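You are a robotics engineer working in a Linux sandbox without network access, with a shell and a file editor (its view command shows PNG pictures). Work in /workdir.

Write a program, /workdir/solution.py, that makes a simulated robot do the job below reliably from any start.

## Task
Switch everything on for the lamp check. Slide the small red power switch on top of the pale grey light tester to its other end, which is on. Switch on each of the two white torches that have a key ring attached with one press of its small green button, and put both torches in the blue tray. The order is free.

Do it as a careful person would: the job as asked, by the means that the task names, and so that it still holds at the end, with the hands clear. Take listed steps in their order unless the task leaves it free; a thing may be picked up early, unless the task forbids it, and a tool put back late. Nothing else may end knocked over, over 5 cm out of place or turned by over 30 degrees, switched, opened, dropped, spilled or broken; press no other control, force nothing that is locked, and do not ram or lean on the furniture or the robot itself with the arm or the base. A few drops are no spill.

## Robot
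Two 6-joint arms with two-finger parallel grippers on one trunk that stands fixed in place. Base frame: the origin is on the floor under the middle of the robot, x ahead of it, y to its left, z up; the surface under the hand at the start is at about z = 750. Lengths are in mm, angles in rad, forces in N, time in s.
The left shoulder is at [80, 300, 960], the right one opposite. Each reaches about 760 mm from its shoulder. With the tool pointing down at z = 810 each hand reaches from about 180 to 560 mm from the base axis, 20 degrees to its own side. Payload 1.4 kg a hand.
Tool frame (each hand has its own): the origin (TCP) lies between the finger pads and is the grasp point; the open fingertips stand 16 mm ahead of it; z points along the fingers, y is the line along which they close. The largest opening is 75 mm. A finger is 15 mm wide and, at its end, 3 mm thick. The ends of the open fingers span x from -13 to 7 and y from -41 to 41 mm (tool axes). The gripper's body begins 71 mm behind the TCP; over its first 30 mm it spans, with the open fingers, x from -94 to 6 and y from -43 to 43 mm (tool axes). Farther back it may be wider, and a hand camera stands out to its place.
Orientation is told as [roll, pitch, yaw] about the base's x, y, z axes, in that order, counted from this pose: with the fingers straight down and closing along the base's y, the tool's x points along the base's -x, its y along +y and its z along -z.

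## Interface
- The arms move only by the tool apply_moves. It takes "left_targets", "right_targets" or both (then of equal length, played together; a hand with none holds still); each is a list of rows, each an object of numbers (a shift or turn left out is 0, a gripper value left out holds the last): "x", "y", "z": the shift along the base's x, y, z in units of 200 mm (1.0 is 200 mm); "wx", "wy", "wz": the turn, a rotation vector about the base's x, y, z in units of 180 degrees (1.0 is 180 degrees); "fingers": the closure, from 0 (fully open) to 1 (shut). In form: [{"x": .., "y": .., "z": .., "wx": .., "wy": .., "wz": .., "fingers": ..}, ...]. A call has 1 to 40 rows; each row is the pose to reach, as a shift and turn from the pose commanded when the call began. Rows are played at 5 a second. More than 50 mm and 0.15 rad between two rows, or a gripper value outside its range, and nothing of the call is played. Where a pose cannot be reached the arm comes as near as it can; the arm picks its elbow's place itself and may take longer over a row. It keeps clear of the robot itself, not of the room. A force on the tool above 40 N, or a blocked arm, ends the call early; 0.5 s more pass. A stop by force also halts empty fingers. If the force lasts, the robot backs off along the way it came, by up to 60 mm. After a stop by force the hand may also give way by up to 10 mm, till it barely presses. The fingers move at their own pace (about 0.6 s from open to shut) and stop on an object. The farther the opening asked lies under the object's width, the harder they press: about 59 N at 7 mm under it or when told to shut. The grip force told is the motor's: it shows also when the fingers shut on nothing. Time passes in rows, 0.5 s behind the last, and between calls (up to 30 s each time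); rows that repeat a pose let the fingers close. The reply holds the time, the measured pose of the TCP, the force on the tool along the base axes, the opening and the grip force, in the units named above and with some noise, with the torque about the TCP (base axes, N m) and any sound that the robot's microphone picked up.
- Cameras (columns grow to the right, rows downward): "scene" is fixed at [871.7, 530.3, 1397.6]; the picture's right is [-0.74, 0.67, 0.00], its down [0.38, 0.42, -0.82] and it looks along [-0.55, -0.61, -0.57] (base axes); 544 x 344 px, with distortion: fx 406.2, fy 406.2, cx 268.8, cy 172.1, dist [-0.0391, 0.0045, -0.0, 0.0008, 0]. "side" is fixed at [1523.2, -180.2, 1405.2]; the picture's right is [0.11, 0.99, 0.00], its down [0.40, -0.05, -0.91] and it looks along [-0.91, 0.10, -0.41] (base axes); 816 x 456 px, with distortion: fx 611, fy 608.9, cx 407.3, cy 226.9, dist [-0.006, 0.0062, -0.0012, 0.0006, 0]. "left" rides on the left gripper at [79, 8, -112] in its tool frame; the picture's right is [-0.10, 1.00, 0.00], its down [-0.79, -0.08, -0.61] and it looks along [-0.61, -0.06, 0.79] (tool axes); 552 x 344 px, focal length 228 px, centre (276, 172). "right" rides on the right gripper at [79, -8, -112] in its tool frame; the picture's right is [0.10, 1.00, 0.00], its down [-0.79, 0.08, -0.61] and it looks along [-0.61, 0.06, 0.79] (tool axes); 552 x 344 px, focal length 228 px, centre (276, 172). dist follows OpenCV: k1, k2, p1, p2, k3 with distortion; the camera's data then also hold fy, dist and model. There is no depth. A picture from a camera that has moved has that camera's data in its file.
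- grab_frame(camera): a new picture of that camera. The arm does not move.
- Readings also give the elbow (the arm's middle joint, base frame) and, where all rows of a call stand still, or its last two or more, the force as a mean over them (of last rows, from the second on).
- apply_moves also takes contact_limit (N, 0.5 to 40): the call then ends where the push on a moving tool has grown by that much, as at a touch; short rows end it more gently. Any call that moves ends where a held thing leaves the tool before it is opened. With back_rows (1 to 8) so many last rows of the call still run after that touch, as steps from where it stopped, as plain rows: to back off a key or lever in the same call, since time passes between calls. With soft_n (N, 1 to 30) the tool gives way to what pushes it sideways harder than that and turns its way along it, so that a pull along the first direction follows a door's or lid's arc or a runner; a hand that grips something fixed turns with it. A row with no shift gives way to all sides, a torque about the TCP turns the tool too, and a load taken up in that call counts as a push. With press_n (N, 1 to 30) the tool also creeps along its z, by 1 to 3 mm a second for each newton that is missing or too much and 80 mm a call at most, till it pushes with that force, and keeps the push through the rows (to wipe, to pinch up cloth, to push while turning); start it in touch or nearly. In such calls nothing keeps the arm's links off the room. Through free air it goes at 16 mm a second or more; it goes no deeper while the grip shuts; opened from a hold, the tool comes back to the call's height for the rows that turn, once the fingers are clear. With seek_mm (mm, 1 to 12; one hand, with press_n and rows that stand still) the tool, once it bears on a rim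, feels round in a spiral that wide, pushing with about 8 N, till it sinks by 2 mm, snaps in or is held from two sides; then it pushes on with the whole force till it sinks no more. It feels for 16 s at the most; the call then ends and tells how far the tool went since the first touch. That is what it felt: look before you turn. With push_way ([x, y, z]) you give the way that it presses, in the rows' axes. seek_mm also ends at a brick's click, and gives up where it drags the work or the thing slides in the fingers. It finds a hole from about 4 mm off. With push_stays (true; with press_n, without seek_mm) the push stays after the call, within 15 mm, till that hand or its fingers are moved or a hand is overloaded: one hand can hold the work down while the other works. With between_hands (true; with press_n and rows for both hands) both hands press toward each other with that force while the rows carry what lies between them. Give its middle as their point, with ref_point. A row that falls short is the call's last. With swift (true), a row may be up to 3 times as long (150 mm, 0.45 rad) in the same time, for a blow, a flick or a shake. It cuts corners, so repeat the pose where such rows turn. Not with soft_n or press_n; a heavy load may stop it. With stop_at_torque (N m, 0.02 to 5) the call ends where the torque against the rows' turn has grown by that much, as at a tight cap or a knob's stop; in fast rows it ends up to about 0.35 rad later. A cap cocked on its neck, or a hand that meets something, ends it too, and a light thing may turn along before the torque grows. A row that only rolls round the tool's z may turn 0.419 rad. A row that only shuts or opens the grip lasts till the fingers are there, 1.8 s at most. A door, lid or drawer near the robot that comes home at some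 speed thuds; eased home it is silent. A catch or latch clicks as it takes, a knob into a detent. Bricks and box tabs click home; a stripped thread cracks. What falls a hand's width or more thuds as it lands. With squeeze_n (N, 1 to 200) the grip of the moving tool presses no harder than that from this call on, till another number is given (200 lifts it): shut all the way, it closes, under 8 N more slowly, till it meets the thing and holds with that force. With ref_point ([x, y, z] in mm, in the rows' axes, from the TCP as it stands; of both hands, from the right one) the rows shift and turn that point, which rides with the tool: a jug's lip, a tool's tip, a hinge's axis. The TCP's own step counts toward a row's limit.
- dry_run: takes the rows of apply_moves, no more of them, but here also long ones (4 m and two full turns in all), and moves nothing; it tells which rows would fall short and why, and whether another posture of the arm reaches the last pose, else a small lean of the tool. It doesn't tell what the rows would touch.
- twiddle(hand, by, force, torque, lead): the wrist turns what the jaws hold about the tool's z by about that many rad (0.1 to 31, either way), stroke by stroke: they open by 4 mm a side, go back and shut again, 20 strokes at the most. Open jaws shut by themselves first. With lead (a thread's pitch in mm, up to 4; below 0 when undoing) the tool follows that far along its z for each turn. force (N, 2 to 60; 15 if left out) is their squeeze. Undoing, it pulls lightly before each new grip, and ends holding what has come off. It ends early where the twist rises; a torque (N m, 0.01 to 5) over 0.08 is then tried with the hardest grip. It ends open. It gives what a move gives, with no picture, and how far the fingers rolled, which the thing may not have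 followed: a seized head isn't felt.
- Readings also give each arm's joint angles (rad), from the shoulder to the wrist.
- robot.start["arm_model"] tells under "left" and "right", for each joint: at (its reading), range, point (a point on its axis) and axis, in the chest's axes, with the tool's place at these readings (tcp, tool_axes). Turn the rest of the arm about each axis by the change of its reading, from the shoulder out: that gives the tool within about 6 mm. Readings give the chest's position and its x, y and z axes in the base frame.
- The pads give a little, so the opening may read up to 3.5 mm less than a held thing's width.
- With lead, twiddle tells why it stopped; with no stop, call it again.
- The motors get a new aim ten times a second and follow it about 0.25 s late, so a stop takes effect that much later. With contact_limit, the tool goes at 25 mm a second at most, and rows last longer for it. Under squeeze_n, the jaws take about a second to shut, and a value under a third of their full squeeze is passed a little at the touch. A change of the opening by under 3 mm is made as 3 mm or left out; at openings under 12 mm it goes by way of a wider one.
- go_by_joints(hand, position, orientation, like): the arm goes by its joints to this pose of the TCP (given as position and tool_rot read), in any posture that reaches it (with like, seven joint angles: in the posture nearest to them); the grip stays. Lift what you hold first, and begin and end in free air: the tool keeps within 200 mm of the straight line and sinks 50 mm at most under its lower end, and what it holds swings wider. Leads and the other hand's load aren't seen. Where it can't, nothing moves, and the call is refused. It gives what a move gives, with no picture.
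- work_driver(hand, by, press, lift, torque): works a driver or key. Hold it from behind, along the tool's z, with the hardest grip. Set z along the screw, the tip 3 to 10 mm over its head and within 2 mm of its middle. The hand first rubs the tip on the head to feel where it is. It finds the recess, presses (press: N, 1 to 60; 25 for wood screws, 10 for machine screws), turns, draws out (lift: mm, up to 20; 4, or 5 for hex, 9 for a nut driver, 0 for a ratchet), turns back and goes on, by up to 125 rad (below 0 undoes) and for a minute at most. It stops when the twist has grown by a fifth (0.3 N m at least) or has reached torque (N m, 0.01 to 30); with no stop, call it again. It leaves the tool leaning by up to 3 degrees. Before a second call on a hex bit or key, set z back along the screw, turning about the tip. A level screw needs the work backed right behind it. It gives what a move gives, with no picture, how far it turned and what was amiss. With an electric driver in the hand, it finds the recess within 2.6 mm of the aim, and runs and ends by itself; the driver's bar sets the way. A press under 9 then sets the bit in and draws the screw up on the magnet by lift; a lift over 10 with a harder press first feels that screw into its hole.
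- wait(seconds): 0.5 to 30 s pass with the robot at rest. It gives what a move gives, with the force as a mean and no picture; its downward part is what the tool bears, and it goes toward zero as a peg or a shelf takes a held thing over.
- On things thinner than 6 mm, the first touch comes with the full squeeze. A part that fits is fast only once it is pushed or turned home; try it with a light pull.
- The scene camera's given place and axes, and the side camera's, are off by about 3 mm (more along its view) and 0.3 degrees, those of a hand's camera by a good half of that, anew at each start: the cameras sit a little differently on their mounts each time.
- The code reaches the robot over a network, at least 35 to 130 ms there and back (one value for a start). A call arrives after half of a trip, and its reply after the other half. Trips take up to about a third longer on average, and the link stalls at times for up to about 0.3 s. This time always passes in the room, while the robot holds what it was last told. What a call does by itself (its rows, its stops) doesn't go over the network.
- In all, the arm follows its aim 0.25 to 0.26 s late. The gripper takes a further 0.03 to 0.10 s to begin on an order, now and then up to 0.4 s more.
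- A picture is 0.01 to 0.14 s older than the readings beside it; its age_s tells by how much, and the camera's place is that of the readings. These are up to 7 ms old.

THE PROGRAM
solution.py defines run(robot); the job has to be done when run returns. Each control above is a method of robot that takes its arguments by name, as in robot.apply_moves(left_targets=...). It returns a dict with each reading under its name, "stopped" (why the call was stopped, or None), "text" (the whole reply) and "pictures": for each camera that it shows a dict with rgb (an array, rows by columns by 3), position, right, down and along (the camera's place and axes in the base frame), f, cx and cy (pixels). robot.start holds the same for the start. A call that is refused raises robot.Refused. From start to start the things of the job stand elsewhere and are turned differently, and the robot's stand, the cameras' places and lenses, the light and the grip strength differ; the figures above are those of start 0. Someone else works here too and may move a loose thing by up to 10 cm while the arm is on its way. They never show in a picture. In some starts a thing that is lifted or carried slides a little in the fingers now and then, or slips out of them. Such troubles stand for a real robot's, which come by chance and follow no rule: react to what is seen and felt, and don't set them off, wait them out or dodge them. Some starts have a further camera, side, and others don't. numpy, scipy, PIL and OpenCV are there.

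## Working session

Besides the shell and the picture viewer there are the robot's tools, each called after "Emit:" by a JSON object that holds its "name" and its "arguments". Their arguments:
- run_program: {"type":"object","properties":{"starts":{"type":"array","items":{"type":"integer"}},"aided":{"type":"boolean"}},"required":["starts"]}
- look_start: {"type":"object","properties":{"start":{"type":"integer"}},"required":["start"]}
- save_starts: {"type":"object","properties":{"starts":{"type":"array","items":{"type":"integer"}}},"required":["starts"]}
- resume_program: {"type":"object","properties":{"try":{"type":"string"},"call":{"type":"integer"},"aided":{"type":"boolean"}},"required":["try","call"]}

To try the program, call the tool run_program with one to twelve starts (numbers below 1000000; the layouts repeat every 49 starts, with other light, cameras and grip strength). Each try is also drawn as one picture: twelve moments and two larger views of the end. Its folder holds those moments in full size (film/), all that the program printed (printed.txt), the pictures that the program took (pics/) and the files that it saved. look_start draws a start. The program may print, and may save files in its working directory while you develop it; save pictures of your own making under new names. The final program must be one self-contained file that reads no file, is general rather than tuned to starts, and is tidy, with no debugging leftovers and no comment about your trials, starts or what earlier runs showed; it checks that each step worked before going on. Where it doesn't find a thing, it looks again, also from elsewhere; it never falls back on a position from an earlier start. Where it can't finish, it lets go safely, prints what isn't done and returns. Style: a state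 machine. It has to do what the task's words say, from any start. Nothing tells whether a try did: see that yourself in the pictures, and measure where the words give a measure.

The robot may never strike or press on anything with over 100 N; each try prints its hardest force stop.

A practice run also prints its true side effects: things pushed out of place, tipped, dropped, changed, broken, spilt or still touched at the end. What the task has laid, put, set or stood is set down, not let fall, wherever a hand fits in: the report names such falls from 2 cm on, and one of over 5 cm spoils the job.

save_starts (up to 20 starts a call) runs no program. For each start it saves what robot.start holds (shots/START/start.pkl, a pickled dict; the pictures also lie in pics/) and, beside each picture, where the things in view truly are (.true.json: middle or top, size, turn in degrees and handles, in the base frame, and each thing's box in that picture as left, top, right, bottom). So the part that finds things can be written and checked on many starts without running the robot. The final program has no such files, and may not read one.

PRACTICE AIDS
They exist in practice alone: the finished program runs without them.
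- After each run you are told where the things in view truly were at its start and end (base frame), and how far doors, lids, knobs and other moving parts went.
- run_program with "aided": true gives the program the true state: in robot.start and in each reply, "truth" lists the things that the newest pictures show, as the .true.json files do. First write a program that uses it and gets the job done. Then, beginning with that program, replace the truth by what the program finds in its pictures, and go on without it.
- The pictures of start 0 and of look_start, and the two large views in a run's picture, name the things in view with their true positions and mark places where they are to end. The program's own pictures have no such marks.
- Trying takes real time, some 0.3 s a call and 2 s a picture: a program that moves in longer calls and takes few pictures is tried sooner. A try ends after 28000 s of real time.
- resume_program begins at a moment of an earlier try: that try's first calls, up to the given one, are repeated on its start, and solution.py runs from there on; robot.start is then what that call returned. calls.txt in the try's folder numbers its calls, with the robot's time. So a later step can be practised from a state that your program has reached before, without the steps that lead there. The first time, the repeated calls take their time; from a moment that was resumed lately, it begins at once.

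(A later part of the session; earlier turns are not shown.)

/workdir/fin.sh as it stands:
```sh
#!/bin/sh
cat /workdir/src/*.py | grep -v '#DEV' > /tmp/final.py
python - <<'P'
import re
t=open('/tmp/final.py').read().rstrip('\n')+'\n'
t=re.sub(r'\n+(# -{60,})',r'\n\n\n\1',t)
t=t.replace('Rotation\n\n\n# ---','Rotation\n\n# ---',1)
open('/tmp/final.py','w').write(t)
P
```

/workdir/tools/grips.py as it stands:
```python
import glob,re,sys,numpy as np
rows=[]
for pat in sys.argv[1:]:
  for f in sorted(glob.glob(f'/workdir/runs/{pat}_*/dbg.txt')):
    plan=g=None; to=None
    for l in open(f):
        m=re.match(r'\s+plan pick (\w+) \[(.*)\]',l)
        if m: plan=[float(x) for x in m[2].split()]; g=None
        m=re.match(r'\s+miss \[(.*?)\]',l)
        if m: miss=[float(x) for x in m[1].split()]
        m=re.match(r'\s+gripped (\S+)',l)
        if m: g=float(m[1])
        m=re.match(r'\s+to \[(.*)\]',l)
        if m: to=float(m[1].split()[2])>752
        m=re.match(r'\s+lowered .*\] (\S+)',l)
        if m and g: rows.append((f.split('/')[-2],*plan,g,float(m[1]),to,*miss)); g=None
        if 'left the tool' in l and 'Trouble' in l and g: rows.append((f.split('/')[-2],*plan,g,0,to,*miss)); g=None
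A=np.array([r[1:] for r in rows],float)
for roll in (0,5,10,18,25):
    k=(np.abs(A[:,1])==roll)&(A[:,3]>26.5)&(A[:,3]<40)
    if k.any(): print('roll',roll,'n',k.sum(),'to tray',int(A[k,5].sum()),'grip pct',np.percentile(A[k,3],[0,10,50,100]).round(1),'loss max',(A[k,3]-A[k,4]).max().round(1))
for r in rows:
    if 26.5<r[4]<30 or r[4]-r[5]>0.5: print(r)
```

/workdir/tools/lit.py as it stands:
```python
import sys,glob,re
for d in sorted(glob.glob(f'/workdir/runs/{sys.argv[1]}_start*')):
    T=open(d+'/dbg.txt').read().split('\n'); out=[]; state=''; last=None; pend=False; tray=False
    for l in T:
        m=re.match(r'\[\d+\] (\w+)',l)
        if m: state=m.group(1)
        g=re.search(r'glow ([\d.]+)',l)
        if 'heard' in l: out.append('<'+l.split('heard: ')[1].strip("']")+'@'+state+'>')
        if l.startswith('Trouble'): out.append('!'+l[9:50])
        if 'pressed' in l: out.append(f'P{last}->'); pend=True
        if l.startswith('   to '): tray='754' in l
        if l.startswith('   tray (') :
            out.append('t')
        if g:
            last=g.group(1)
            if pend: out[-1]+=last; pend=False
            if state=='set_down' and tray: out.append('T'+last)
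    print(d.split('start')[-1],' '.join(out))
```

View /workdir/runs/038_start100/film.png

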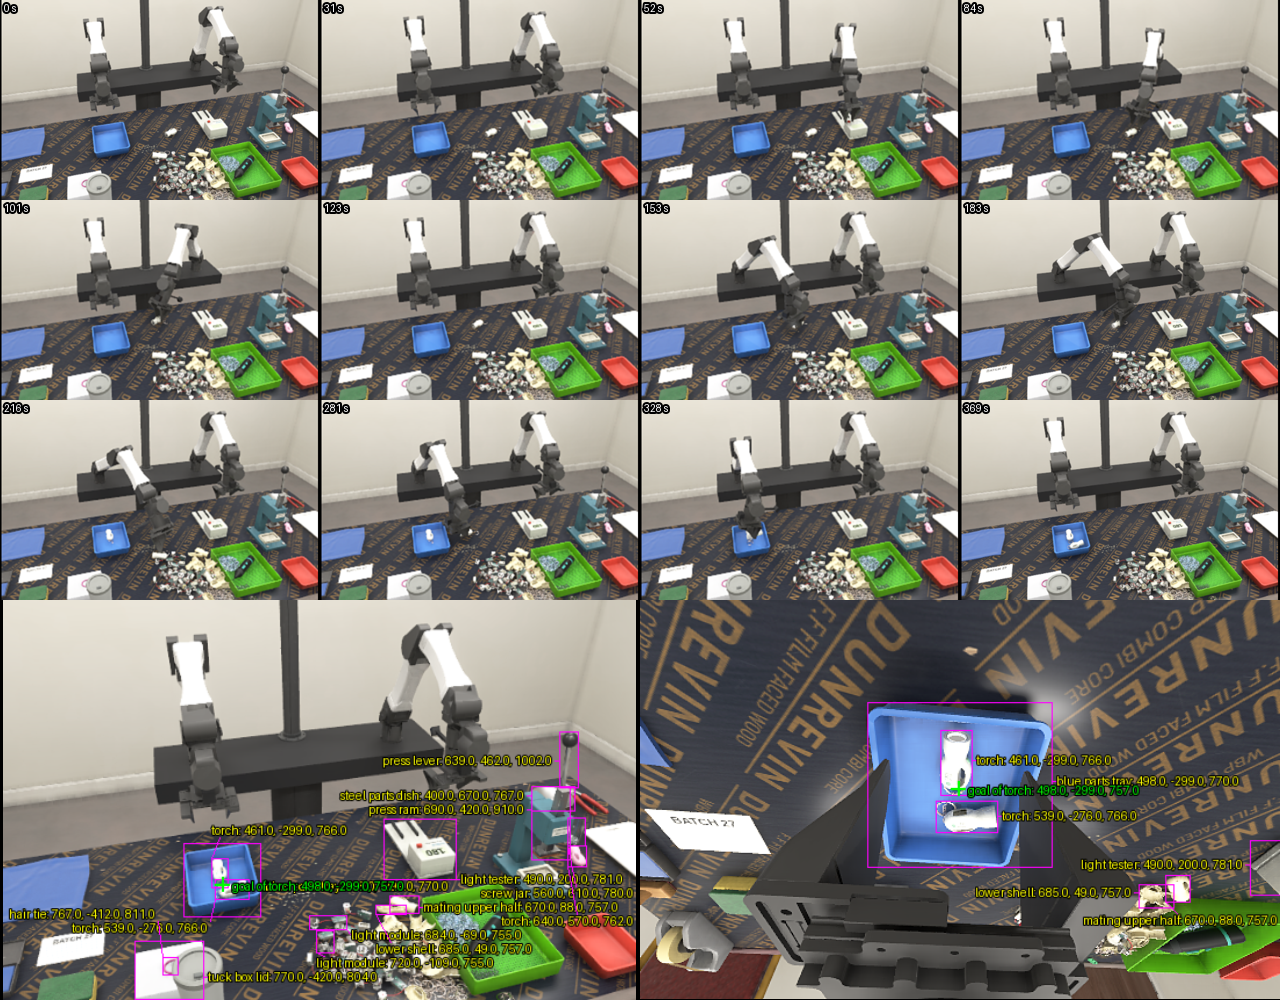

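Emit:
{"name": "run_program", "arguments": {"starts": [159,160,161,163,164,165,166,167,168,169,170,172]}}

```text
start 159: the program ran to its end; ended at 303 s after 221 calls; force stops 0; side effects: none; picture: runs/039_start159/film.png
truly, at the start (base frame, mm): tester power slider middle [497.0, 221.0, 817.0], slid to 0.0 (shut 0.0, open 10.0); torch middle [337.0, 24.0, 762.0], turned 61.0 degrees; blue parts tray middle [438.0, -306.0, 770.0], turned -146.0 degrees; torch middle [473.0, -108.0, 762.0], turned -172.0 degrees; light tester middle [440.0, 250.0, 781.0], turned -90.0 degrees; press ram middle [640.0, 470.0, 910.0], slid to -0.0 (shut 0.0, open 52.0); mating upper half middle [620.0, 138.0, 757.0], turned 41.0 degrees; press lever middle [589.0, 512.0, 1002.0], turned to -0.0 degrees (shut 0.0, open 100.0); hair tie middle [717.0, -362.0, 811.0], turned 90.0 degrees; lower shell middle [635.0, 99.0, 757.0], turned 71.0 degrees; tuck box lid middle [720.0, -370.0, 804.0], turned to -0.0 degrees (shut 0.0, open 150.0); index card middle [560.0, -570.0, 751.0], turned 90.0 degrees; tuck box middle [717.0, -370.0, 777.0], turned 90.0 degrees; mating upper half middle [699.0, 135.0, 755.0], turned 161.0 degrees; mating upper half middle [680.0, 93.0, 757.0], turned -166.0 degrees; light module middle [634.0, 39.0, 757.0], turned -131.0 degrees
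truly, at the end (base frame, mm): tester power slider middle [507.0, 221.0, 817.0], slid to 10.0 (shut 0.0, open 10.0); torch middle [421.0, -277.0, 766.0], turned 78.0 degrees; blue parts tray middle [438.0, -306.0, 770.0], turned -146.0 degrees; torch middle [458.0, -337.0, 767.0], turned -146.0 degrees; light tester middle [440.0, 250.0, 781.0], turned -90.0 degrees; press ram middle [640.0, 470.0, 910.0], slid to -0.0 (shut 0.0, open 52.0); mating upper half middle [620.0, 138.0, 757.0], turned 41.0 degrees; press lever middle [589.0, 512.0, 1002.0], turned to -0.0 degrees (shut 0.0, open 100.0); hair tie middle [717.0, -362.0, 811.0], turned 90.0 degrees; lower shell middle [635.0, 99.0, 757.0], turned 71.0 degrees; tuck box lid middle [720.0, -370.0, 804.0], turned to -0.0 degrees (shut 0.0, open 150.0); index card middle [560.0, -570.0, 751.0], turned 90.0 degrees; tuck box middle [717.0, -370.0, 777.0], turned 90.0 degrees; mating upper half middle [699.0, 135.0, 755.0], turned 161.0 degrees; mating upper half middle [680.0, 93.0, 757.0], turned -166.0 degrees; light module middle [634.0, 39.0, 757.0], turned -131.0 degrees
truly, parts that move: tester power slider slides from 0 (shut) to 10 (open) mm: 0 at the start, 0 to 10 on the way, 10 at the end; press ram slides from 0 (shut) to 52 (open) mm: -0 at the start, -0 to -0 on the way, -0 at the end; press lever turns from 0 (shut) to 100 (open) degrees: -0 at the start, -0 to -0 on the way, -0 at the end; tuck box lid turns from 0 (shut) to 150 (open) degrees: -0 at the start, -0 to -0 on the way, -0 at the end; torch button slides from 0 (shut) to 1 (open) mm: -0 at the start, -0 to -0 on the way, -0 at the end
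Done.

start 160: the program ran to its end; ended at 296 s after 221 calls; force stops 0; side effects: none; picture: runs/039_start160/film.png
truly, at the start (base frame, mm): tester power slider middle [497.0, 221.0, 817.0], slid to 0.0 (shut 0.0, open 10.0); torch middle [390.0, -23.0, 762.0], turned -17.0 degrees; blue parts tray middle [444.0, -291.0, 770.0], turned 164.0 degrees; torch middle [549.0, -59.0, 762.0], turned 74.0 degrees; light tester middle [440.0, 250.0, 781.0], turned -90.0 degrees; press ram middle [640.0, 470.0, 910.0], slid to -0.0 (shut 0.0, open 52.0); mating upper half middle [620.0, 138.0, 757.0], turned 41.0 degrees; press lever middle [589.0, 512.0, 1002.0], turned to -0.0 degrees (shut 0.0, open 100.0); hair tie middle [717.0, -362.0, 811.0], turned 90.0 degrees; lower shell middle [635.0, 99.0, 757.0], turned 71.0 degrees; tuck box lid middle [720.0, -370.0, 804.0], turned to -0.0 degrees (shut 0.0, open 150.0); index card middle [560.0, -570.0, 751.0], turned 90.0 degrees; tuck box middle [717.0, -370.0, 777.0], turned 90.0 degrees; mating upper half middle [699.0, 135.0, 755.0], turned 161.0 degrees; mating upper half middle [680.0, 93.0, 757.0], turned -166.0 degrees; light module middle [634.0, 39.0, 757.0], turned -131.0 degrees
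truly, at the end (base frame, mm): tester power slider middle [507.0, 221.0, 817.0], slid to 10.0 (shut 0.0, open 10.0); torch middle [429.0, -325.0, 766.0], turned -93.0 degrees; blue parts tray middle [444.0, -291.0, 770.0], turned 164.0 degrees; torch middle [474.0, -257.0, 768.0], turned 29.0 degrees; light tester middle [440.0, 250.0, 781.0], turned -90.0 degrees; press ram middle [640.0, 470.0, 910.0], slid to -0.0 (shut 0.0, open 52.0); mating upper half middle [620.0, 138.0, 757.0], turned 41.0 degrees; press lever middle [589.0, 512.0, 1002.0], turned to -0.0 degrees (shut 0.0, open 100.0); hair tie middle [717.0, -362.0, 811.0], turned 90.0 degrees; lower shell middle [635.0, 99.0, 757.0], turned 71.0 degrees; tuck box lid middle [720.0, -370.0, 804.0], turned to -0.0 degrees (shut 0.0, open 150.0); index card middle [560.0, -570.0, 751.0], turned 90.0 degrees; tuck box middle [717.0, -370.0, 777.0], turned 90.0 degrees; mating upper half middle [699.0, 135.0, 755.0], turned 161.0 degrees; mating upper half middle [680.0, 93.0, 757.0], turned -166.0 degrees; light module middle [634.0, 39.0, 757.0], turned -131.0 degrees
truly, parts that move: tester power slider slides from 0 (shut) to 10 (open) mm: 0 at the start, 0 to 10 on the way, 10 at the end; press ram slides from 0 (shut) to 52 (open) mm: -0 at the start, -0 to -0 on the way, -0 at the end; press lever turns from 0 (shut) to 100 (open) degrees: -0 at the start, -0 to -0 on the way, -0 at the end; tuck box lid turns from 0 (shut) to 150 (open) degrees: -0 at the start, -0 to -0 on the way, -0 at the end; torch button slides from 0 (shut) to 1 (open) mm: -0 at the start, -0 to -0 on the way, -0 at the end; screwdriver direction slider slides from 0 (shut) to 7 (open) mm: 0 at the start, 0 to 0 on the way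, 0 at the end
Done.

start 161: the program ran to its end; ended at 347 s after 256 calls; force stops 0; side effects: none; picture: runs/039_start161/film.png
truly, at the start (base frame, mm): tester power slider middle [597.0, 221.0, 817.0], slid to 0.0 (shut 0.0, open 10.0); torch middle [520.0, -125.0, 762.0], turned -143.0 degrees; blue parts tray middle [544.0, -307.0, 770.0], turned 135.0 degrees; torch middle [604.0, -21.0, 762.0], turned 134.0 degrees; light tester middle [540.0, 250.0, 781.0], turned -90.0 degrees; press lever middle [689.0, 512.0, 1002.0], turned to -0.0 degrees (shut 0.0, open 100.0); mating upper half middle [720.0, 138.0, 757.0], turned 41.0 degrees; press ram middle [740.0, 470.0, 910.0], slid to -0.0 (shut 0.0, open 52.0); microfibre cloth middle [448.0, -663.0, 753.0], its own corners [[556.0, -765.0, 753.0], [551.0, -561.0, 753.0], [345.0, -565.0, 753.0], [350.0, -769.0, 754.0]], 100% lying open; index card middle [660.0, -570.0, 751.0], turned 90.0 degrees; lower shell middle [735.0, 99.0, 757.0], turned 71.0 degrees; hair tie middle [817.0, -362.0, 811.0], turned 90.0 degrees; screw jar middle [610.0, 660.0, 780.0], turned 90.0 degrees; tuck box lid middle [820.0, -370.0, 804.0], turned to -0.0 degrees (shut 0.0, open 150.0); tuck box middle [817.0, -370.0, 777.0], turned 90.0 degrees; light module middle [734.0, 39.0, 757.0], turned -131.0 degrees
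truly, at the end (base frame, mm): tester power slider middle [607.0, 221.0, 817.0], slid to 10.0 (shut 0.0, open 10.0); torch middle [518.0, -337.0, 768.0], turned 166.0 degrees; blue parts tray middle [544.0, -307.0, 770.0], turned 135.0 degrees; torch middle [568.0, -281.0, 766.0], turned 45.0 degrees; light tester middle [540.0, 250.0, 781.0], turned -90.0 degrees; press lever middle [689.0, 512.0, 1002.0], turned to -0.0 degrees (shut 0.0, open 100.0); mating upper half middle [720.0, 138.0, 757.0], turned 41.0 degrees; press ram middle [740.0, 470.0, 910.0], slid to -0.0 (shut 0.0, open 52.0); microfibre cloth middle [448.0, -663.0, 753.0], its own corners [[556.0, -765.0, 753.0], [551.0, -561.0, 753.0], [345.0, -565.0, 753.0], [350.0, -769.0, 754.0]], 100% lying open; index card middle [660.0, -570.0, 751.0], turned 90.0 degrees; lower shell middle [735.0, 99.0, 757.0], turned 71.0 degrees; hair tie middle [817.0, -362.0, 811.0], turned 90.0 degrees; tuck box lid middle [820.0, -370.0, 804.0], turned to -0.0 degrees (shut 0.0, open 150.0); light module middle [734.0, 39.0, 757.0], turned -131.0 degrees; tuck box middle [817.0, -370.0, 777.0], turned 90.0 degrees; mating upper half middle [799.0, 135.0, 755.0], turned 161.0 degrees
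truly, parts that move: tester power slider slides from 0 (shut) to 10 (open) mm: 0 at the start, 0 to 10 on the way, 10 at the end; press lever turns from 0 (shut) to 100 (open) degrees: -0 at the start, -0 to -0 on the way, -0 at the end; press ram slides from 0 (shut) to 52 (open) mm: -0 at the start, -0 to -0 on the way, -0 at the end; tuck box lid turns from 0 (shut) to 150 (open) degrees: -0 at the start, -0 to -0 on the way, -0 at the end; torch button slides from 0 (shut) to 1 (open) mm: -0 at the start, -0 to 0.8 on the way, -0 at the end
Done.

start 163: the program ran to its end; ended at 365 s after 259 calls; force stops 0; side effects: none; picture: runs/039_start163/film.png
truly, at the start (base frame, mm): tester power slider middle [547.0, 221.0, 817.0], slid to 0.0 (shut 0.0, open 10.0); torch middle [529.0, 4.0, 762.0], turned -91.0 degrees; blue parts tray middle [403.0, -192.0, 770.0], turned -38.0 degrees; torch middle [594.0, -140.0, 762.0], turned -172.0 degrees; light tester middle [490.0, 250.0, 781.0], turned -90.0 degrees; press ram middle [690.0, 470.0, 910.0], slid to -0.0 (shut 0.0, open 52.0); mating upper half middle [670.0, 138.0, 757.0], turned 41.0 degrees; index card middle [610.0, -570.0, 751.0], turned 90.0 degrees; lower shell middle [685.0, 99.0, 757.0], turned 71.0 degrees; hair tie middle [767.0, -362.0, 811.0], turned 90.0 degrees; microfibre cloth middle [398.0, -663.0, 753.0], its own corners [[506.0, -765.0, 753.0], [501.0, -561.0, 753.0], [295.0, -565.0, 753.0], [300.0, -769.0, 754.0]], 100% lying open; tuck box lid middle [770.0, -370.0, 804.0], turned to -0.0 degrees (shut 0.0, open 150.0); tuck box middle [767.0, -370.0, 777.0], turned 90.0 degrees; light module middle [684.0, 39.0, 757.0], turned -131.0 degrees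; screw jar middle [560.0, 660.0, 780.0], turned 90.0 degrees; mating upper half middle [749.0, 135.0, 755.0], turned 161.0 degrees
truly, at the end (base frame, mm): tester power slider middle [557.0, 221.0, 817.0], slid to 10.0 (shut 0.0, open 10.0); torch middle [379.0, -217.0, 767.0], turned 174.0 degrees; blue parts tray middle [403.0, -192.0, 770.0], turned -38.0 degrees; torch button middle [429.0, -148.0, 765.0], slid to -0.0 (shut 0.0, open 1.0); torch middle [428.0, -160.0, 766.0], turned 142.0 degrees; light tester middle [490.0, 250.0, 781.0], turned -90.0 degrees; press ram middle [690.0, 470.0, 910.0], slid to -0.0 (shut 0.0, open 52.0); mating upper half middle [670.0, 138.0, 757.0], turned 41.0 degrees; lower shell middle [685.0, 99.0, 757.0], turned 71.0 degrees; index card middle [610.0, -570.0, 751.0], turned 90.0 degrees; hair tie middle [767.0, -362.0, 811.0], turned 90.0 degrees; microfibre cloth middle [398.0, -663.0, 753.0], its own corners [[506.0, -765.0, 753.0], [501.0, -561.0, 753.0], [295.0, -565.0, 753.0], [300.0, -769.0, 754.0]], 100% lying open; tuck box lid middle [770.0, -370.0, 804.0], turned to -0.0 degrees (shut 0.0, open 150.0); tuck box middle [767.0, -370.0, 777.0], turned 90.0 degrees; light module middle [684.0, 39.0, 757.0], turned -131.0 degrees; mating upper half middle [749.0, 135.0, 755.0], turned 161.0 degrees
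truly, parts that move: tester power slider slides from 0 (shut) to 10 (open) mm: 0 at the start, 0 to 10 on the way, 10 at the end; press ram slides from 0 (shut) to 52 (open) mm: -0 at the start, -0 to -0 on the way, -0 at the end; tuck box lid turns from 0 (shut) to 150 (open) degrees: -0 at the start, -0 to -0 on the way, -0 at the end; torch button slides from 0 (shut) to 1 (open) mm: -0 at the start, -0 to 0.5 on the way, -0 at the end
Done.

start 164: the program ran to its end; ended at 364 s after 247 calls; force stops 0; side effects: none; picture: runs/039_start164/film.png
truly, at the start (base frame, mm): tester power slider middle [547.0, 221.0, 817.0], slid to 0.0 (shut 0.0, open 10.0); torch middle [459.0, 50.0, 762.0], turned -165.0 degrees; blue parts tray middle [427.0, -326.0, 770.0], turned -142.0 degrees; torch middle [599.0, 150.0, 762.0], turned -66.0 degrees; light tester middle [490.0, 250.0, 781.0], turned -90.0 degrees; press ram middle [690.0, 470.0, 910.0], slid to -0.0 (shut 0.0, open 52.0); press lever middle [639.0, 512.0, 1002.0], turned to -0.0 degrees (shut 0.0, open 100.0); mating upper half middle [670.0, 138.0, 757.0], turned 41.0 degrees; index card middle [610.0, -570.0, 751.0], turned 90.0 degrees; lower shell middle [685.0, 99.0, 757.0], turned 71.0 degrees; hair tie middle [767.0, -362.0, 811.0], turned 90.0 degrees; tuck box lid middle [770.0, -370.0, 804.0], turned to -0.0 degrees (shut 0.0, open 150.0); microfibre cloth middle [398.0, -663.0, 753.0], its own corners [[506.0, -765.0, 753.0], [501.0, -561.0, 753.0], [295.0, -565.0, 753.0], [300.0, -769.0, 754.0]], 100% lying open; tuck box middle [767.0, -370.0, 777.0], turned 90.0 degrees; light module middle [684.0, 39.0, 757.0], turned -131.0 degrees; screw jar middle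 [560.0, 660.0, 780.0], turned 90.0 degrees
truly, at the end (base frame, mm): tester power slider middle [557.0, 221.0, 817.0], slid to 10.0 (shut 0.0, open 10.0); torch middle [448.0, -353.0, 766.0], turned -143.0 degrees; blue parts tray middle [427.0, -326.0, 770.0], turned -142.0 degrees; torch middle [405.0, -297.0, 766.0], turned 129.0 degrees; light tester middle [490.0, 250.0, 781.0], turned -90.0 degrees; press ram middle [690.0, 470.0, 910.0], slid to -0.0 (shut 0.0, open 52.0); press lever middle [639.0, 512.0, 1002.0], turned to -0.0 degrees (shut 0.0, open 100.0); mating upper half middle [670.0, 138.0, 757.0], turned 41.0 degrees; index card middle [610.0, -570.0, 751.0], turned 90.0 degrees; lower shell middle [685.0, 99.0, 757.0], turned 71.0 degrees; hair tie middle [767.0, -362.0, 811.0], turned 90.0 degrees; microfibre cloth middle [398.0, -663.0, 753.0], its own corners [[506.0, -765.0, 753.0], [501.0, -561.0, 753.0], [295.0, -565.0, 753.0], [300.0, -769.0, 754.0]], 100% lying open; tuck box lid middle [770.0, -370.0, 804.0], turned to -0.0 degrees (shut 0.0, open 150.0); tuck box middle [767.0, -370.0, 777.0], turned 90.0 degrees; screw jar middle [560.0, 660.0, 780.0], turned 90.0 degrees; light module middle [684.0, 39.0, 757.0], turned -131.0 degrees
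truly, parts that move: tester power slider slides from 0 (shut) to 10 (open) mm: 0 at the start, 0 to 10 on the way, 10 at the end; press ram slides from 0 (shut) to 52 (open) mm: -0 at the start, -0 to -0 on the way, -0 at the end; press lever turns from 0 (shut) to 100 (open) degrees: -0 at the start, -0 to -0 on the way, -0 at the end; tuck box lid turns from 0 (shut) to 150 (open) degrees: -0 at the start, -0 to -0 on the way, -0 at the end; torch button slides from 0 (shut) to 1 (open) mm: -0 at the start, -0 to -0 on the way, -0 at the end
Done.

start 165: the program ran to its end; ended at 343 s after 252 calls; force stops 0; side effects: none; picture: runs/039_start165/film.png
truly, at the start (base frame, mm): tester power slider middle [597.0, 171.0, 817.0], slid to 0.0 (shut 0.0, open 10.0); torch middle [526.0, 92.0, 762.0], turned 157.0 degrees; blue parts tray middle [434.0, -260.0, 770.0], turned 151.0 degrees; torch middle [598.0, -45.0, 762.0], turned 52.0 degrees; light tester middle [540.0, 200.0, 781.0], turned -90.0 degrees; screw jar middle [610.0, 610.0, 780.0], turned 90.0 degrees; mating upper half middle [720.0, 88.0, 757.0], turned 41.0 degrees; torch middle [690.0, 570.0, 762.0], turned 159.0 degrees; light module middle [731.0, -70.0, 755.0], turned -96.0 degrees; microfibre cloth middle [448.0, -713.0, 753.0], its own corners [[556.0, -815.0, 753.0], [551.0, -611.0, 753.0], [345.0, -615.0, 753.0], [350.0, -819.0, 754.0]], 100% lying open; index card middle [660.0, -620.0, 751.0], turned 90.0 degrees; hair tie middle [817.0, -412.0, 811.0], turned 90.0 degrees; light module middle [770.0, -109.0, 755.0], turned -80.0 degrees; lower shell middle [735.0, 49.0, 757.0], turned 71.0 degrees
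truly, at the end (base frame, mm): tester power slider middle [607.0, 171.0, 817.0], slid to 10.0 (shut 0.0, open 10.0); torch middle [450.0, -231.0, 766.0], turned 105.0 degrees; blue parts tray middle [434.0, -260.0, 770.0], turned 151.0 degrees; torch middle [436.0, -302.0, 766.0], turned -89.0 degrees; light tester middle [540.0, 200.0, 781.0], turned -90.0 degrees; press ram middle [740.0, 420.0, 910.0], slid to -0.0 (shut 0.0, open 52.0); mating upper half middle [720.0, 88.0, 757.0], turned 41.0 degrees; light module middle [731.0, -70.0, 755.0], turned -96.0 degrees; microfibre cloth middle [448.0, -713.0, 753.0], its own corners [[556.0, -815.0, 753.0], [551.0, -611.0, 753.0], [345.0, -615.0, 753.0], [350.0, -819.0, 754.0]], 100% lying open; index card middle [660.0, -620.0, 751.0], turned 90.0 degrees; lower shell middle [735.0, 49.0, 757.0], turned 71.0 degrees; hair tie middle [817.0, -412.0, 811.0], turned 90.0 degrees; light module middle [770.0, -109.0, 755.0], turned -80.0 degrees; tuck box lid middle [820.0, -420.0, 804.0], turned to -0.0 degrees (shut 0.0, open 150.0)
truly, parts that move: tester power slider slides from 0 (shut) to 10 (open) mm: 0 at the start, 0 to 10 on the way, 10 at the end; press ram slides from 0 (shut) to 52 (open) mm: -0 at the start, -0 to -0 on the way, -0 at the end; press lever turns from 0 (shut) to 100 (open) degrees: -0 at the start, -0 to -0 on the way, -0 at the end; tuck box lid turns from 0 (shut) to 150 (open) degrees: -0 at the start, -0 to -0 on the way, -0 at the end; torch button slides from 0 (shut) to 1 (open) mm: -0 at the start, -0 to -0 on the way, -0 at the end
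Done.

start 166: the program ran to its end; ended at 307 s after 222 calls; force stops 0; side effects: none; picture: runs/039_start166/film.png
truly, at the start (base frame, mm): tester power slider middle [547.0, 171.0, 817.0], slid to 0.0 (shut 0.0, open 10.0); torch middle [360.0, -31.0, 762.0], turned 99.0 degrees; blue parts tray middle [454.0, -297.0, 770.0], turned 120.0 degrees; torch middle [596.0, -88.0, 762.0], turned 29.0 degrees; light tester middle [490.0, 200.0, 781.0], turned -90.0 degrees; press lever middle [639.0, 462.0, 1002.0], turned to -0.0 degrees (shut 0.0, open 100.0); press ram middle [690.0, 420.0, 910.0], slid to -0.0 (shut 0.0, open 52.0); mating upper half middle [670.0, 88.0, 757.0], turned 41.0 degrees; screw jar middle [560.0, 610.0, 780.0], turned 90.0 degrees; torch middle [640.0, 570.0, 762.0], turned 159.0 degrees; light module middle [681.0, -70.0, 755.0], turned -96.0 degrees; hair tie middle [767.0, -412.0, 811.0], turned 90.0 degrees; light module middle [720.0, -109.0, 755.0], turned -80.0 degrees; tuck box lid middle [770.0, -420.0, 804.0], turned to -0.0 degrees (shut 0.0, open 150.0); lower shell middle [685.0, 49.0, 757.0], turned 71.0 degrees; tuck box middle [767.0, -420.0, 777.0], turned 90.0 degrees
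truly, at the end (base frame, mm): tester power slider middle [557.0, 171.0, 817.0], slid to 10.0 (shut 0.0, open 10.0); torch middle [489.0, -283.0, 766.0], turned -14.0 degrees; blue parts tray middle [449.0, -298.0, 770.0], turned 120.0 degrees; torch middle [414.0, -318.0, 766.0], turned -59.0 degrees; light tester middle [490.0, 200.0, 781.0], turned -90.0 degrees; press lever middle [639.0, 462.0, 1002.0], turned to -0.0 degrees (shut 0.0, open 100.0); press ram middle [690.0, 420.0, 910.0], slid to -0.0 (shut 0.0, open 52.0); mating upper half middle [670.0, 88.0, 757.0], turned 41.0 degrees; hair tie middle [767.0, -412.0, 811.0], turned 90.0 degrees; light module middle [681.0, -70.0, 755.0], turned -96.0 degrees; light module middle [720.0, -109.0, 755.0], turned -80.0 degrees; tuck box lid middle [770.0, -420.0, 804.0], turned to -0.0 degrees (shut 0.0, open 150.0); lower shell middle [685.0, 49.0, 757.0], turned 71.0 degrees; tuck box middle [767.0, -420.0, 777.0], turned 90.0 degrees; index card middle [610.0, -620.0, 751.0], turned 90.0 degrees; light module middle [777.0, -157.0, 757.0], turned -17.0 degrees
truly, parts that move: tester power slider slides from 0 (shut) to 10 (open) mm: 0 at the start, 0 to 10 on the way, 10 at the end; press lever turns from 0 (shut) to 100 (open) degrees: -0 at the start, -0 to -0 on the way, -0 at the end; press ram slides from 0 (shut) to 52 (open) mm: -0 at the start, -0 to -0 on the way, -0 at the end; tuck box lid turns from 0 (shut) to 150 (open) degrees: -0 at the start, -0 to -0 on the way, -0 at the end
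Done.

start 167: the program ran to its end; ended at 293 s after 208 calls; force stops 0; side effects: none; picture: runs/039_start167/film.png
truly, at the start (base frame, mm): tester power slider middle [547.0, 221.0, 817.0], slid to 0.0 (shut 0.0, open 10.0); torch middle [417.0, -44.0, 762.0], turned 13.0 degrees; blue parts tray middle [377.0, -264.0, 770.0], turned -77.0 degrees; torch middle [596.0, 45.0, 762.0], turned 4.0 degrees; light tester middle [490.0, 250.0, 781.0], turned -90.0 degrees; mating upper half middle [670.0, 138.0, 757.0], turned 41.0 degrees; index card middle [610.0, -570.0, 751.0], turned 90.0 degrees; lower shell middle [685.0, 99.0, 757.0], turned 71.0 degrees; hair tie middle [767.0, -362.0, 811.0], turned 90.0 degrees; tuck box lid middle [770.0, -370.0, 804.0], turned to -0.0 degrees (shut 0.0, open 150.0); microfibre cloth middle [398.0, -663.0, 753.0], its own corners [[506.0, -765.0, 753.0], [501.0, -561.0, 753.0], [295.0, -565.0, 753.0], [300.0, -769.0, 754.0]], 100% lying open; tuck box middle [767.0, -370.0, 777.0], turned 90.0 degrees; light module middle [684.0, 39.0, 757.0], turned -131.0 degrees; screw jar middle [560.0, 660.0, 780.0], turned 90.0 degrees; mating upper half middle [749.0, 135.0, 755.0], turned 161.0 degrees; mating upper half middle [730.0, 93.0, 757.0], turned -166.0 degrees
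truly, at the end (base frame, mm): tester power slider middle [557.0, 221.0, 817.0], slid to 10.0 (shut 0.0, open 10.0); torch middle [413.0, -257.0, 766.0], turned 13.0 degrees; blue parts tray middle [377.0, -264.0, 770.0], turned -77.0 degrees; torch middle [347.0, -293.0, 766.0], turned -61.0 degrees; light tester middle [490.0, 250.0, 781.0], turned -90.0 degrees; mating upper half middle [670.0, 138.0, 757.0], turned 41.0 degrees; lower shell middle [685.0, 99.0, 757.0], turned 71.0 degrees; index card middle [610.0, -570.0, 751.0], turned 90.0 degrees; hair tie middle [767.0, -362.0, 811.0], turned 90.0 degrees; tuck box lid middle [770.0, -370.0, 804.0], turned to -0.0 degrees (shut 0.0, open 150.0); microfibre cloth middle [398.0, -663.0, 753.0], its own corners [[506.0, -765.0, 753.0], [501.0, -561.0, 753.0], [295.0, -565.0, 753.0], [300.0, -769.0, 754.0]], 100% lying open; tuck box middle [767.0, -370.0, 777.0], turned 90.0 degrees; light module middle [684.0, 39.0, 757.0], turned -131.0 degrees; mating upper half middle [749.0, 135.0, 755.0], turned 161.0 degrees; mating upper half middle [730.0, 93.0, 757.0], turned -166.0 degrees; light module middle [681.0, -20.0, 755.0], turned -96.0 degrees
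truly, parts that move: tester power slider slides from 0 (shut) to 10 (open) mm: 0 at the start, 0 to 10 on the way, 10 at the end; tuck box lid turns from 0 (shut) to 150 (open) degrees: -0 at the start, -0 to -0 on the way, -0 at the end; press ram slides from 0 (shut) to 52 (open) mm: -0 at the start, -0 to -0 on the way, -0 at the end
Done.

start 168: the program ran to its end; ended at 303 s after 213 calls; force stops 0; side effects: none; picture: runs/039_start168/film.png
truly, at the start (base frame, mm): tester power slider middle [597.0, 271.0, 817.0], slid to 0.0 (shut 0.0, open 10.0); torch middle [508.0, 104.0, 762.0], turned -79.0 degrees; blue parts tray middle [418.0, -97.0, 770.0], turned 170.0 degrees; torch middle [649.0, 215.0, 762.0], turned 64.0 degrees; light tester middle [540.0, 300.0, 781.0], turned -90.0 degrees; microfibre cloth middle [448.0, -613.0, 753.0], its own corners [[556.0, -715.0, 753.0], [551.0, -511.0, 753.0], [345.0, -515.0, 753.0], [350.0, -719.0, 754.0]], 100% lying open; mating upper half middle [720.0, 188.0, 757.0], turned 41.0 degrees; index card middle [660.0, -520.0, 751.0], turned 90.0 degrees; lower shell middle [735.0, 149.0, 757.0], turned 71.0 degrees; press ram middle [740.0, 520.0, 910.0], slid to -0.0 (shut 0.0, open 52.0); press lever middle [689.0, 562.0, 1002.0], turned to -0.0 degrees (shut 0.0, open 100.0); light module middle [734.0, 89.0, 757.0], turned -131.0 degrees; hair tie middle [817.0, -312.0, 811.0], turned 90.0 degrees; tuck box lid middle [820.0, -320.0, 804.0], turned to -0.0 degrees (shut 0.0, open 150.0); mating upper half middle [780.0, 143.0, 757.0], turned -166.0 degrees; tuck box middle [817.0, -320.0, 777.0], turned 90.0 degrees
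truly, at the end (base frame, mm): tester power slider middle [607.0, 271.0, 817.0], slid to 10.0 (shut 0.0, open 10.0); torch middle [411.0, -132.0, 767.0], turned -56.0 degrees; blue parts tray middle [418.0, -97.0, 770.0], turned 170.0 degrees; torch middle [450.0, -65.0, 767.0], turned 36.0 degrees; light tester middle [540.0, 300.0, 781.0], turned -90.0 degrees; microfibre cloth middle [448.0, -613.0, 753.0], its own corners [[556.0, -715.0, 753.0], [551.0, -511.0, 753.0], [345.0, -515.0, 753.0], [350.0, -719.0, 754.0]], 100% lying open; mating upper half middle [720.0, 188.0, 757.0], turned 41.0 degrees; index card middle [660.0, -520.0, 751.0], turned 90.0 degrees; lower shell middle [735.0, 149.0, 757.0], turned 71.0 degrees; press ram middle [740.0, 520.0, 910.0], slid to -0.0 (shut 0.0, open 52.0); press lever middle [689.0, 562.0, 1002.0], turned to -0.0 degrees (shut 0.0, open 100.0); light module middle [734.0, 89.0, 757.0], turned -131.0 degrees; hair tie middle [817.0, -312.0, 811.0], turned 90.0 degrees; mating upper half middle [780.0, 143.0, 757.0], turned -166.0 degrees; tuck box lid middle [820.0, -320.0, 804.0], turned to -0.0 degrees (shut 0.0, open 150.0); mating upper half middle [799.0, 185.0, 755.0], turned 161.0 degrees
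truly, parts that move: tester power slider slides from 0 (shut) to 10 (open) mm: 0 at the start, 0 to 10 on the way, 10 at the end; press ram slides from 0 (shut) to 52 (open) mm: -0 at the start, -0 to -0 on the way, -0 at the end; press lever turns from 0 (shut) to 100 (open) degrees: -0 at the start, -0 to -0 on the way, -0 at the end; tuck box lid turns from 0 (shut) to 150 (open) degrees: -0 at the start, -0 to -0 on the way, -0 at the end; screwdriver direction slider slides from 0 (shut) to 7 (open) mm: 0 at the start, 0 to 0 on the way, 0 at the end; torch button slides from 0 (shut) to 1 (open) mm: -0 at the start, -0 to -0 on the way, -0 at the end
Done.

start 169: the program ran to its end; ended at 319 s after 233 calls; force stops 0; side effects: none; picture: runs/039_start169/film.png
truly, at the start (base frame, mm): tester power slider middle [597.0, 171.0, 817.0], slid to 0.0 (shut 0.0, open 10.0); torch middle [455.0, 24.0, 762.0], turned -72.0 degrees; blue parts tray middle [563.0, -211.0, 770.0], turned -35.0 degrees; torch middle [578.0, 49.0, 762.0], turned 110.0 degrees; light tester middle [540.0, 200.0, 781.0], turned -90.0 degrees; press lever middle [689.0, 462.0, 1002.0], turned to -0.0 degrees (shut 0.0, open 100.0); press ram middle [740.0, 420.0, 910.0], slid to -0.0 (shut 0.0, open 52.0); screw jar middle [610.0, 610.0, 780.0], turned 90.0 degrees; steel parts dish middle [450.0, 670.0, 767.0], turned 90.0 degrees; mating upper half middle [720.0, 88.0, 757.0], turned 41.0 degrees; torch middle [690.0, 570.0, 762.0], turned 159.0 degrees; light module middle [731.0, -70.0, 755.0], turned -96.0 degrees; index card middle [660.0, -620.0, 751.0], turned 90.0 degrees; hair tie middle [817.0, -412.0, 811.0], turned 90.0 degrees; microfibre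 cloth middle [448.0, -713.0, 753.0], its own corners [[556.0, -815.0, 753.0], [551.0, -611.0, 753.0], [345.0, -615.0, 753.0], [350.0, -819.0, 754.0]], 100% lying open; light module middle [770.0, -109.0, 755.0], turned -80.0 degrees
truly, at the end (base frame, mm): tester power slider middle [607.0, 171.0, 817.0], slid to 10.0 (shut 0.0, open 10.0); torch middle [541.0, -240.0, 766.0], turned -126.0 degrees; blue parts tray middle [563.0, -211.0, 770.0], turned -35.0 degrees; torch middle [568.0, -169.0, 766.0], turned 53.0 degrees; light tester middle [540.0, 200.0, 781.0], turned -90.0 degrees; press lever middle [689.0, 462.0, 1002.0], turned to -0.0 degrees (shut 0.0, open 100.0); press ram middle [740.0, 420.0, 910.0], slid to -0.0 (shut 0.0, open 52.0); screw jar middle [610.0, 610.0, 780.0], turned 90.0 degrees; steel parts dish middle [450.0, 670.0, 767.0], turned 90.0 degrees; mating upper half middle [720.0, 88.0, 757.0], turned 41.0 degrees; torch middle [690.0, 570.0, 762.0], turned 159.0 degrees; light module middle [731.0, -70.0, 755.0], turned -96.0 degrees; hair tie middle [817.0, -412.0, 811.0], turned 90.0 degrees; light module middle [770.0, -109.0, 755.0], turned -80.0 degrees; lower shell middle [735.0, 49.0, 757.0], turned 71.0 degrees; index card middle [660.0, -620.0, 751.0], turned 90.0 degrees
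truly, parts that move: tester power slider slides from 0 (shut) to 10 (open) mm: 0 at the start, 0 to 10 on the way, 10 at the end; press lever turns from 0 (shut) to 100 (open) degrees: -0 at the start, -0 to -0 on the way, -0 at the end; press ram slides from 0 (shut) to 52 (open) mm: -0 at the start, -0 to -0 on the way, -0 at the end; tuck box lid turns from 0 (shut) to 150 (open) degrees: -0 at the start, -0 to -0 on the way, -0 at the end; torch button slides from 0 (shut) to 1 (open) mm: -0 at the start, -0 to 0.8 on the way, -0 at the end; screwdriver direction slider slides from 0 (shut) to 7 (open) mm: 0 at the start, 0 to 0 on the way, 0 at the end
Done.

start 170: the program ran to its end; ended at 299 s after 218 calls; force stops 0; side effects: none; picture: runs/039_start170/film.png
truly, at the start (base frame, mm): tester power slider middle [497.0, 221.0, 817.0], slid to 0.0 (shut 0.0, open 10.0); torch middle [363.0, 41.0, 762.0], turned -111.0 degrees; blue parts tray middle [297.0, -144.0, 770.0], turned 116.0 degrees; torch middle [553.0, 147.0, 763.0], turned 158.0 degrees; light tester middle [440.0, 250.0, 781.0], turned -90.0 degrees; press ram middle [640.0, 470.0, 910.0], slid to -0.0 (shut 0.0, open 52.0); mating upper half middle [620.0, 137.0, 757.0], turned 42.0 degrees; press lever middle [589.0, 512.0, 1002.0], turned to -0.0 degrees (shut 0.0, open 100.0); hair tie middle [717.0, -362.0, 811.0], turned 90.0 degrees; lower shell middle [635.0, 99.0, 757.0], turned 71.0 degrees; tuck box lid middle [720.0, -370.0, 804.0], turned to -0.0 degrees (shut 0.0, open 150.0); index card middle [560.0, -570.0, 751.0], turned 90.0 degrees; tuck box middle [717.0, -370.0, 777.0], turned 90.0 degrees; mating upper half middle [699.0, 135.0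, 755.0], turned 161.0 degrees; mating upper half middle [680.0, 93.0, 757.0], turned -166.0 degrees; light module middle [634.0, 39.0, 757.0], turned -131.0 degrees
truly, at the end (base frame, mm): tester power slider middle [507.0, 221.0, 817.0], slid to 10.0 (shut 0.0, open 10.0); torch button middle [330.0, -141.0, 769.0], slid to -0.0 (shut 0.0, open 1.0); torch middle [330.0, -129.0, 767.0], turned -34.0 degrees; blue parts tray middle [297.0, -144.0, 770.0], turned 116.0 degrees; torch middle [254.0, -136.0, 766.0], turned -172.0 degrees; light tester middle [440.0, 250.0, 781.0], turned -90.0 degrees; press ram middle [640.0, 470.0, 910.0], slid to -0.0 (shut 0.0, open 52.0); mating upper half middle [620.0, 137.0, 757.0], turned 42.0 degrees; press lever middle [589.0, 512.0, 1002.0], turned to -0.0 degrees (shut 0.0, open 100.0); hair tie middle [717.0, -362.0, 811.0], turned 90.0 degrees; lower shell middle [635.0, 99.0, 757.0], turned 71.0 degrees; index card middle [560.0, -570.0, 751.0], turned 90.0 degrees; tuck box lid middle [720.0, -370.0, 804.0], turned to -0.0 degrees (shut 0.0, open 150.0); tuck box middle [717.0, -370.0, 777.0], turned 90.0 degrees; mating upper half middle [699.0, 135.0, 755.0], turned 161.0 degrees; mating upper half middle [680.0, 93.0, 757.0], turned -166.0 degrees
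truly, parts that move: tester power slider slides from 0 (shut) to 10 (open) mm: 0 at the start, 0 to 10 on the way, 10 at the end; press ram slides from 0 (shut) to 52 (open) mm: -0 at the start, -0 to -0 on the way, -0 at the end; press lever turns from 0 (shut) to 100 (open) degrees: -0 at the start, -0 to -0 on the way, -0 at the end; tuck box lid turns from 0 (shut) to 150 (open) degrees: -0 at the start, -0 to -0 on the way, -0 at the end; screwdriver direction slider slides from 0 (shut) to 7 (open) mm: 0 at the start, 0 to 0 on the way, 0 at the end; torch button slides from 0 (shut) to 1 (open) mm: -0 at the start, -0 to -0 on the way, -0 at the end
Done.

start 172: the program ran to its end; ended at 316 s after 216 calls; force stops 0; side effects: none; picture: runs/039_start172/film.png
truly, at the start (base frame, mm): tester power slider middle [547.0, 271.0, 817.0], slid to 0.0 (shut 0.0, open 10.0); torch middle [374.0, 94.0, 762.0], turned -87.0 degrees; blue parts tray middle [450.0, -214.0, 770.0], turned 8.0 degrees; torch middle [572.0, -16.0, 762.0], turned 93.0 degrees; light tester middle [490.0, 300.0, 781.0], turned -90.0 degrees; mating upper half middle [670.0, 188.0, 757.0], turned 41.0 degrees; index card middle [610.0, -520.0, 751.0], turned 90.0 degrees; microfibre cloth middle [398.0, -613.0, 753.0], its own corners [[506.0, -715.0, 753.0], [501.0, -511.0, 753.0], [295.0, -515.0, 753.0], [300.0, -719.0, 754.0]], 100% lying open; lower shell middle [685.0, 149.0, 757.0], turned 71.0 degrees; press ram middle [690.0, 520.0, 910.0], slid to -0.0 (shut 0.0, open 52.0); hair tie middle [767.0, -312.0, 811.0], turned 90.0 degrees; press lever middle [639.0, 562.0, 1002.0], turned to -0.0 degrees (shut 0.0, open 100.0); light module middle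 [684.0, 89.0, 757.0], turned -131.0 degrees; tuck box lid middle [770.0, -320.0, 804.0], turned to -0.0 degrees (shut 0.0, open 150.0); tuck box middle [767.0, -320.0, 777.0], turned 90.0 degrees; mating upper half middle [730.0, 143.0, 757.0], turned -166.0 degrees
truly, at the end (base frame, mm): tester power slider middle [557.0, 271.0, 817.0], slid to 10.0 (shut 0.0, open 10.0); torch middle [445.0, -179.0, 766.0], turned 112.0 degrees; blue parts tray middle [450.0, -215.0, 770.0], turned 8.0 degrees; torch middle [435.0, -251.0, 766.0], turned -81.0 degrees; light tester middle [490.0, 300.0, 781.0], turned -90.0 degrees; mating upper half middle [670.0, 188.0, 757.0], turned 41.0 degrees; index card middle [610.0, -520.0, 751.0], turned 90.0 degrees; microfibre cloth middle [398.0, -613.0, 753.0], its own corners [[506.0, -715.0, 753.0], [501.0, -511.0, 753.0], [295.0, -515.0, 753.0], [300.0, -719.0, 754.0]], 100% lying open; lower shell middle [685.0, 149.0, 757.0], turned 71.0 degrees; press ram middle [690.0, 520.0, 910.0], slid to -0.0 (shut 0.0, open 52.0); hair tie middle [767.0, -312.0, 811.0], turned 90.0 degrees; light module middle [684.0, 89.0, 757.0], turned -131.0 degrees; press lever middle [639.0, 562.0, 1002.0], turned to -0.0 degrees (shut 0.0, open 100.0); tuck box lid middle [770.0, -320.0, 804.0], turned to -0.0 degrees (shut 0.0, open 150.0); mating upper half middle [730.0, 143.0, 757.0], turned -166.0 degrees; tuck box middle [767.0, -320.0, 777.0], turned 90.0 degrees
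truly, parts that move: tester power slider slides from 0 (shut) to 10 (open) mm: 0 at the start, 0 to 10 on the way, 10 at the end; press ram slides from 0 (shut) to 52 (open) mm: -0 at the start, -0 to -0 on the way, -0 at the end; press lever turns from 0 (shut) to 100 (open) degrees: -0 at the start, -0 to -0 on the way, -0 at the end; tuck box lid turns from 0 (shut) to 150 (open) degrees: -0 at the start, -0 to -0 on the way, -0 at the end; torch button slides from 0 (shut) to 1 (open) mm: -0 at the start, -0 to -0 on the way, -0 at the end
Done.
```

```bash
cd /workdir && python tools/lit.py 039; python tools/grips.py 039; ./fin.sh; awk 'length>120' /tmp/final.py | wc -l; grep -n -E "DEV|robot\.note|robot\.log|open\(|pickle|truth|start [0-9]" /tmp/final.py; grep -n "#" /tmp/final.py | grep -v -- "-----"; python -m pyflakes /tmp/final.py 2>&1 | head; wc /tmp/final.py
```

```text
159 <click@press> P1.32->3.21 t T1.76 <click', 'stopped in row 5 (right hand): the held thing left the tool; the commanded pose is now the measured one@press> P1.3->2.82 t T1.15
160 P1.24->2.74 t T1.71 <click@press> P1.4->2.84 t T1.2
161 <click@press> P1.3->2.8 t T1.3 <click@press> P1.63->2.92 t T2.68
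163 P1.48->2.83 t T1.25 <click@press> P1.53->3.04 t T1.18
164 <click@press> P1.55->2.72 t T1.21 <click@press> P1.52->2.76 t T2.1
165 <click@press> P1.58->2.76 t T1.13 P1.26->2.92 t T2.01
166 <click@press> P1.37->2.71 t T2.43 <click', 'stopped in row 5 (right hand): the held thing left the tool; the commanded pose is now the measured one@press> P1.43->2.78 t T1.74
167 P1.28->3.11 t T2.29 <click@press> P1.26->2.83 t T1.84
168 <click@press> P1.19->2.57 t T1.52 <click@press> P1.19->2.58 t T1.13
169 <click@press> P1.22->2.77 t T1.1 <click@press> P1.51->2.73 t T2.05
170 <click@press> P1.45->2.85 t T2.57 <click@press> P1.17->2.53 t T0.97
172 <click@press> P1.5->2.88 t T1.09 P1.25->2.9 t T1.55
roll 0 n 36 to tray 24 grip pct [30.7 30.8 31.  31.2] loss max 0.4
roll 10 n 1 to tray 0 grip pct [30.4 30.4 30.4 30.4] loss max 0.0
roll 18 n 2 to tray 0 grip pct [30.9 30.9 30.9 30.9] loss max 0.2
roll 25 n 1 to tray 0 grip pct [27.8 27.8 27.8 27.8] loss max 0.0
('039_start164', -0.0, 25.0, -0.0, 27.8, 27.8, False, 1.0, -0.7, 0.6)
0
250:        # Things off the bench's plane would blur the map: a view counts where it agrees with it.
328:# Edges of a finger as the hand camera sees them: tool x, distance outward from the pad, tool z.
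497:        # For the points far outside the picture, their ring's most central one stands in.
559:    sections = np.array([  # x, left, right, half height, thickest at
896:            # The print repeats, so a match far from where the joints put the hand is a false one.
1095:    # A skewed hold turns the finger on the button's side away from the button.
1098:        # The upper finger of a tilted hand touches with its tip alone, which has to meet the thickest part.
1102:    # Leaning toward the tail, the finger there would pass over its low tip.
1119:# Fingertips that touched the housing would brake the switch.
1190:            # A tilted hold is too weak for the height of the tray's rim, if there is another way.
1227:# Places to look from, for the left hand and mirrored for the right: x, y, z, yaw and pitch in degrees.
1232:# Opening and squeeze for the first press and for further ones if that did not switch.
1234:# Extra height of the pinch and weight on the tester, for the first push of its switch and for further ones.
1449:            # The tester stands loose: it stays put as long as the push is well under the weight on it.
1465:            # Even a stroke that ends early may have switched, so the glow decides.
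1497:            # The lower finger of a tilted hand rises as it closes, which makes room to reach deeper.
1532:            # Coming in head first lets the key ring trail behind rather than end up under the torch.
python3.13: No module named pyflakes
 1602  9379 76664 /tmp/final.py
```

```bash
cd /workdir && grep -n -E "^\[|plan|to \[|tray|lowered|gauge" runs/039_start166/dbg.txt | cut -c1-150 | tail -40
```

```text
11:[32] slide
38:[91] choose
41:   plan press right [ 8.  0. -0.] ease 0.3
43:[101] press
50:[122] choose
53:   plan pick right [-0.  0. 10.] ease 0.3
55:[126] pick
60:   gauge [ 0.4 -0.4  0. ] 0.1 0.91 True 96
61:[143] carry
64:   to [ 484.5 -279.7  754. ] -15 0.95
65:   tray (array([ 452.7, -297.5,  750. ]), -149.8, 0.85, array([0.93, 0.44])) [ 462. -256.  866.] True 100
66:   gauge [-0.3 -0.1  0. ] 0.2 0.95 True 102
67:[152] set_down
68:   lowered [ 7.2 -0.4  0.9] 30.7
70:[170] choose
73:   plan pick right [-0.  0. 27.] ease 0.3
75:[176] pick
80:   gauge [0. 0. 0.] 0.0 0.97 True 134
81:[191] carry
84:   to [ 475. -100.  750.] 90 0.26
85:   gauge [0. 0. 0.] 0.0 0.0 True 139
86:[199] set_down
87:   lowered [-0.2 -1.6  0.8] 31.2
89:[213] choose
92:   plan press right [ 8.  0. -0.] ease 0.3
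94:[218] press
101:[237] choose
104:   plan pick right [-0.  0. 10.] ease 0.3
106:[241] pick
111:   gauge [-0.1  0.2  0. ] 0.7 0.88 True 190
112:[258] carry
115:   to [ 421.6 -315.6  754. ] -60 0.95
116:   tray (array([ 452.1, -296. ,  750. ]), -150.0, 0.89, array([0.81, 0.68])) [ 417. -284.  862.] True 195
117:   gauge [ 0.6 -0.1  0. ] -0.3 0.8 True 197
118:[270] set_down
119:   lowered [-0.8  0.5  0.9] 30.7
121:[281] choose
122:[281] survey
126:[307] choose
127:[307] finish
```

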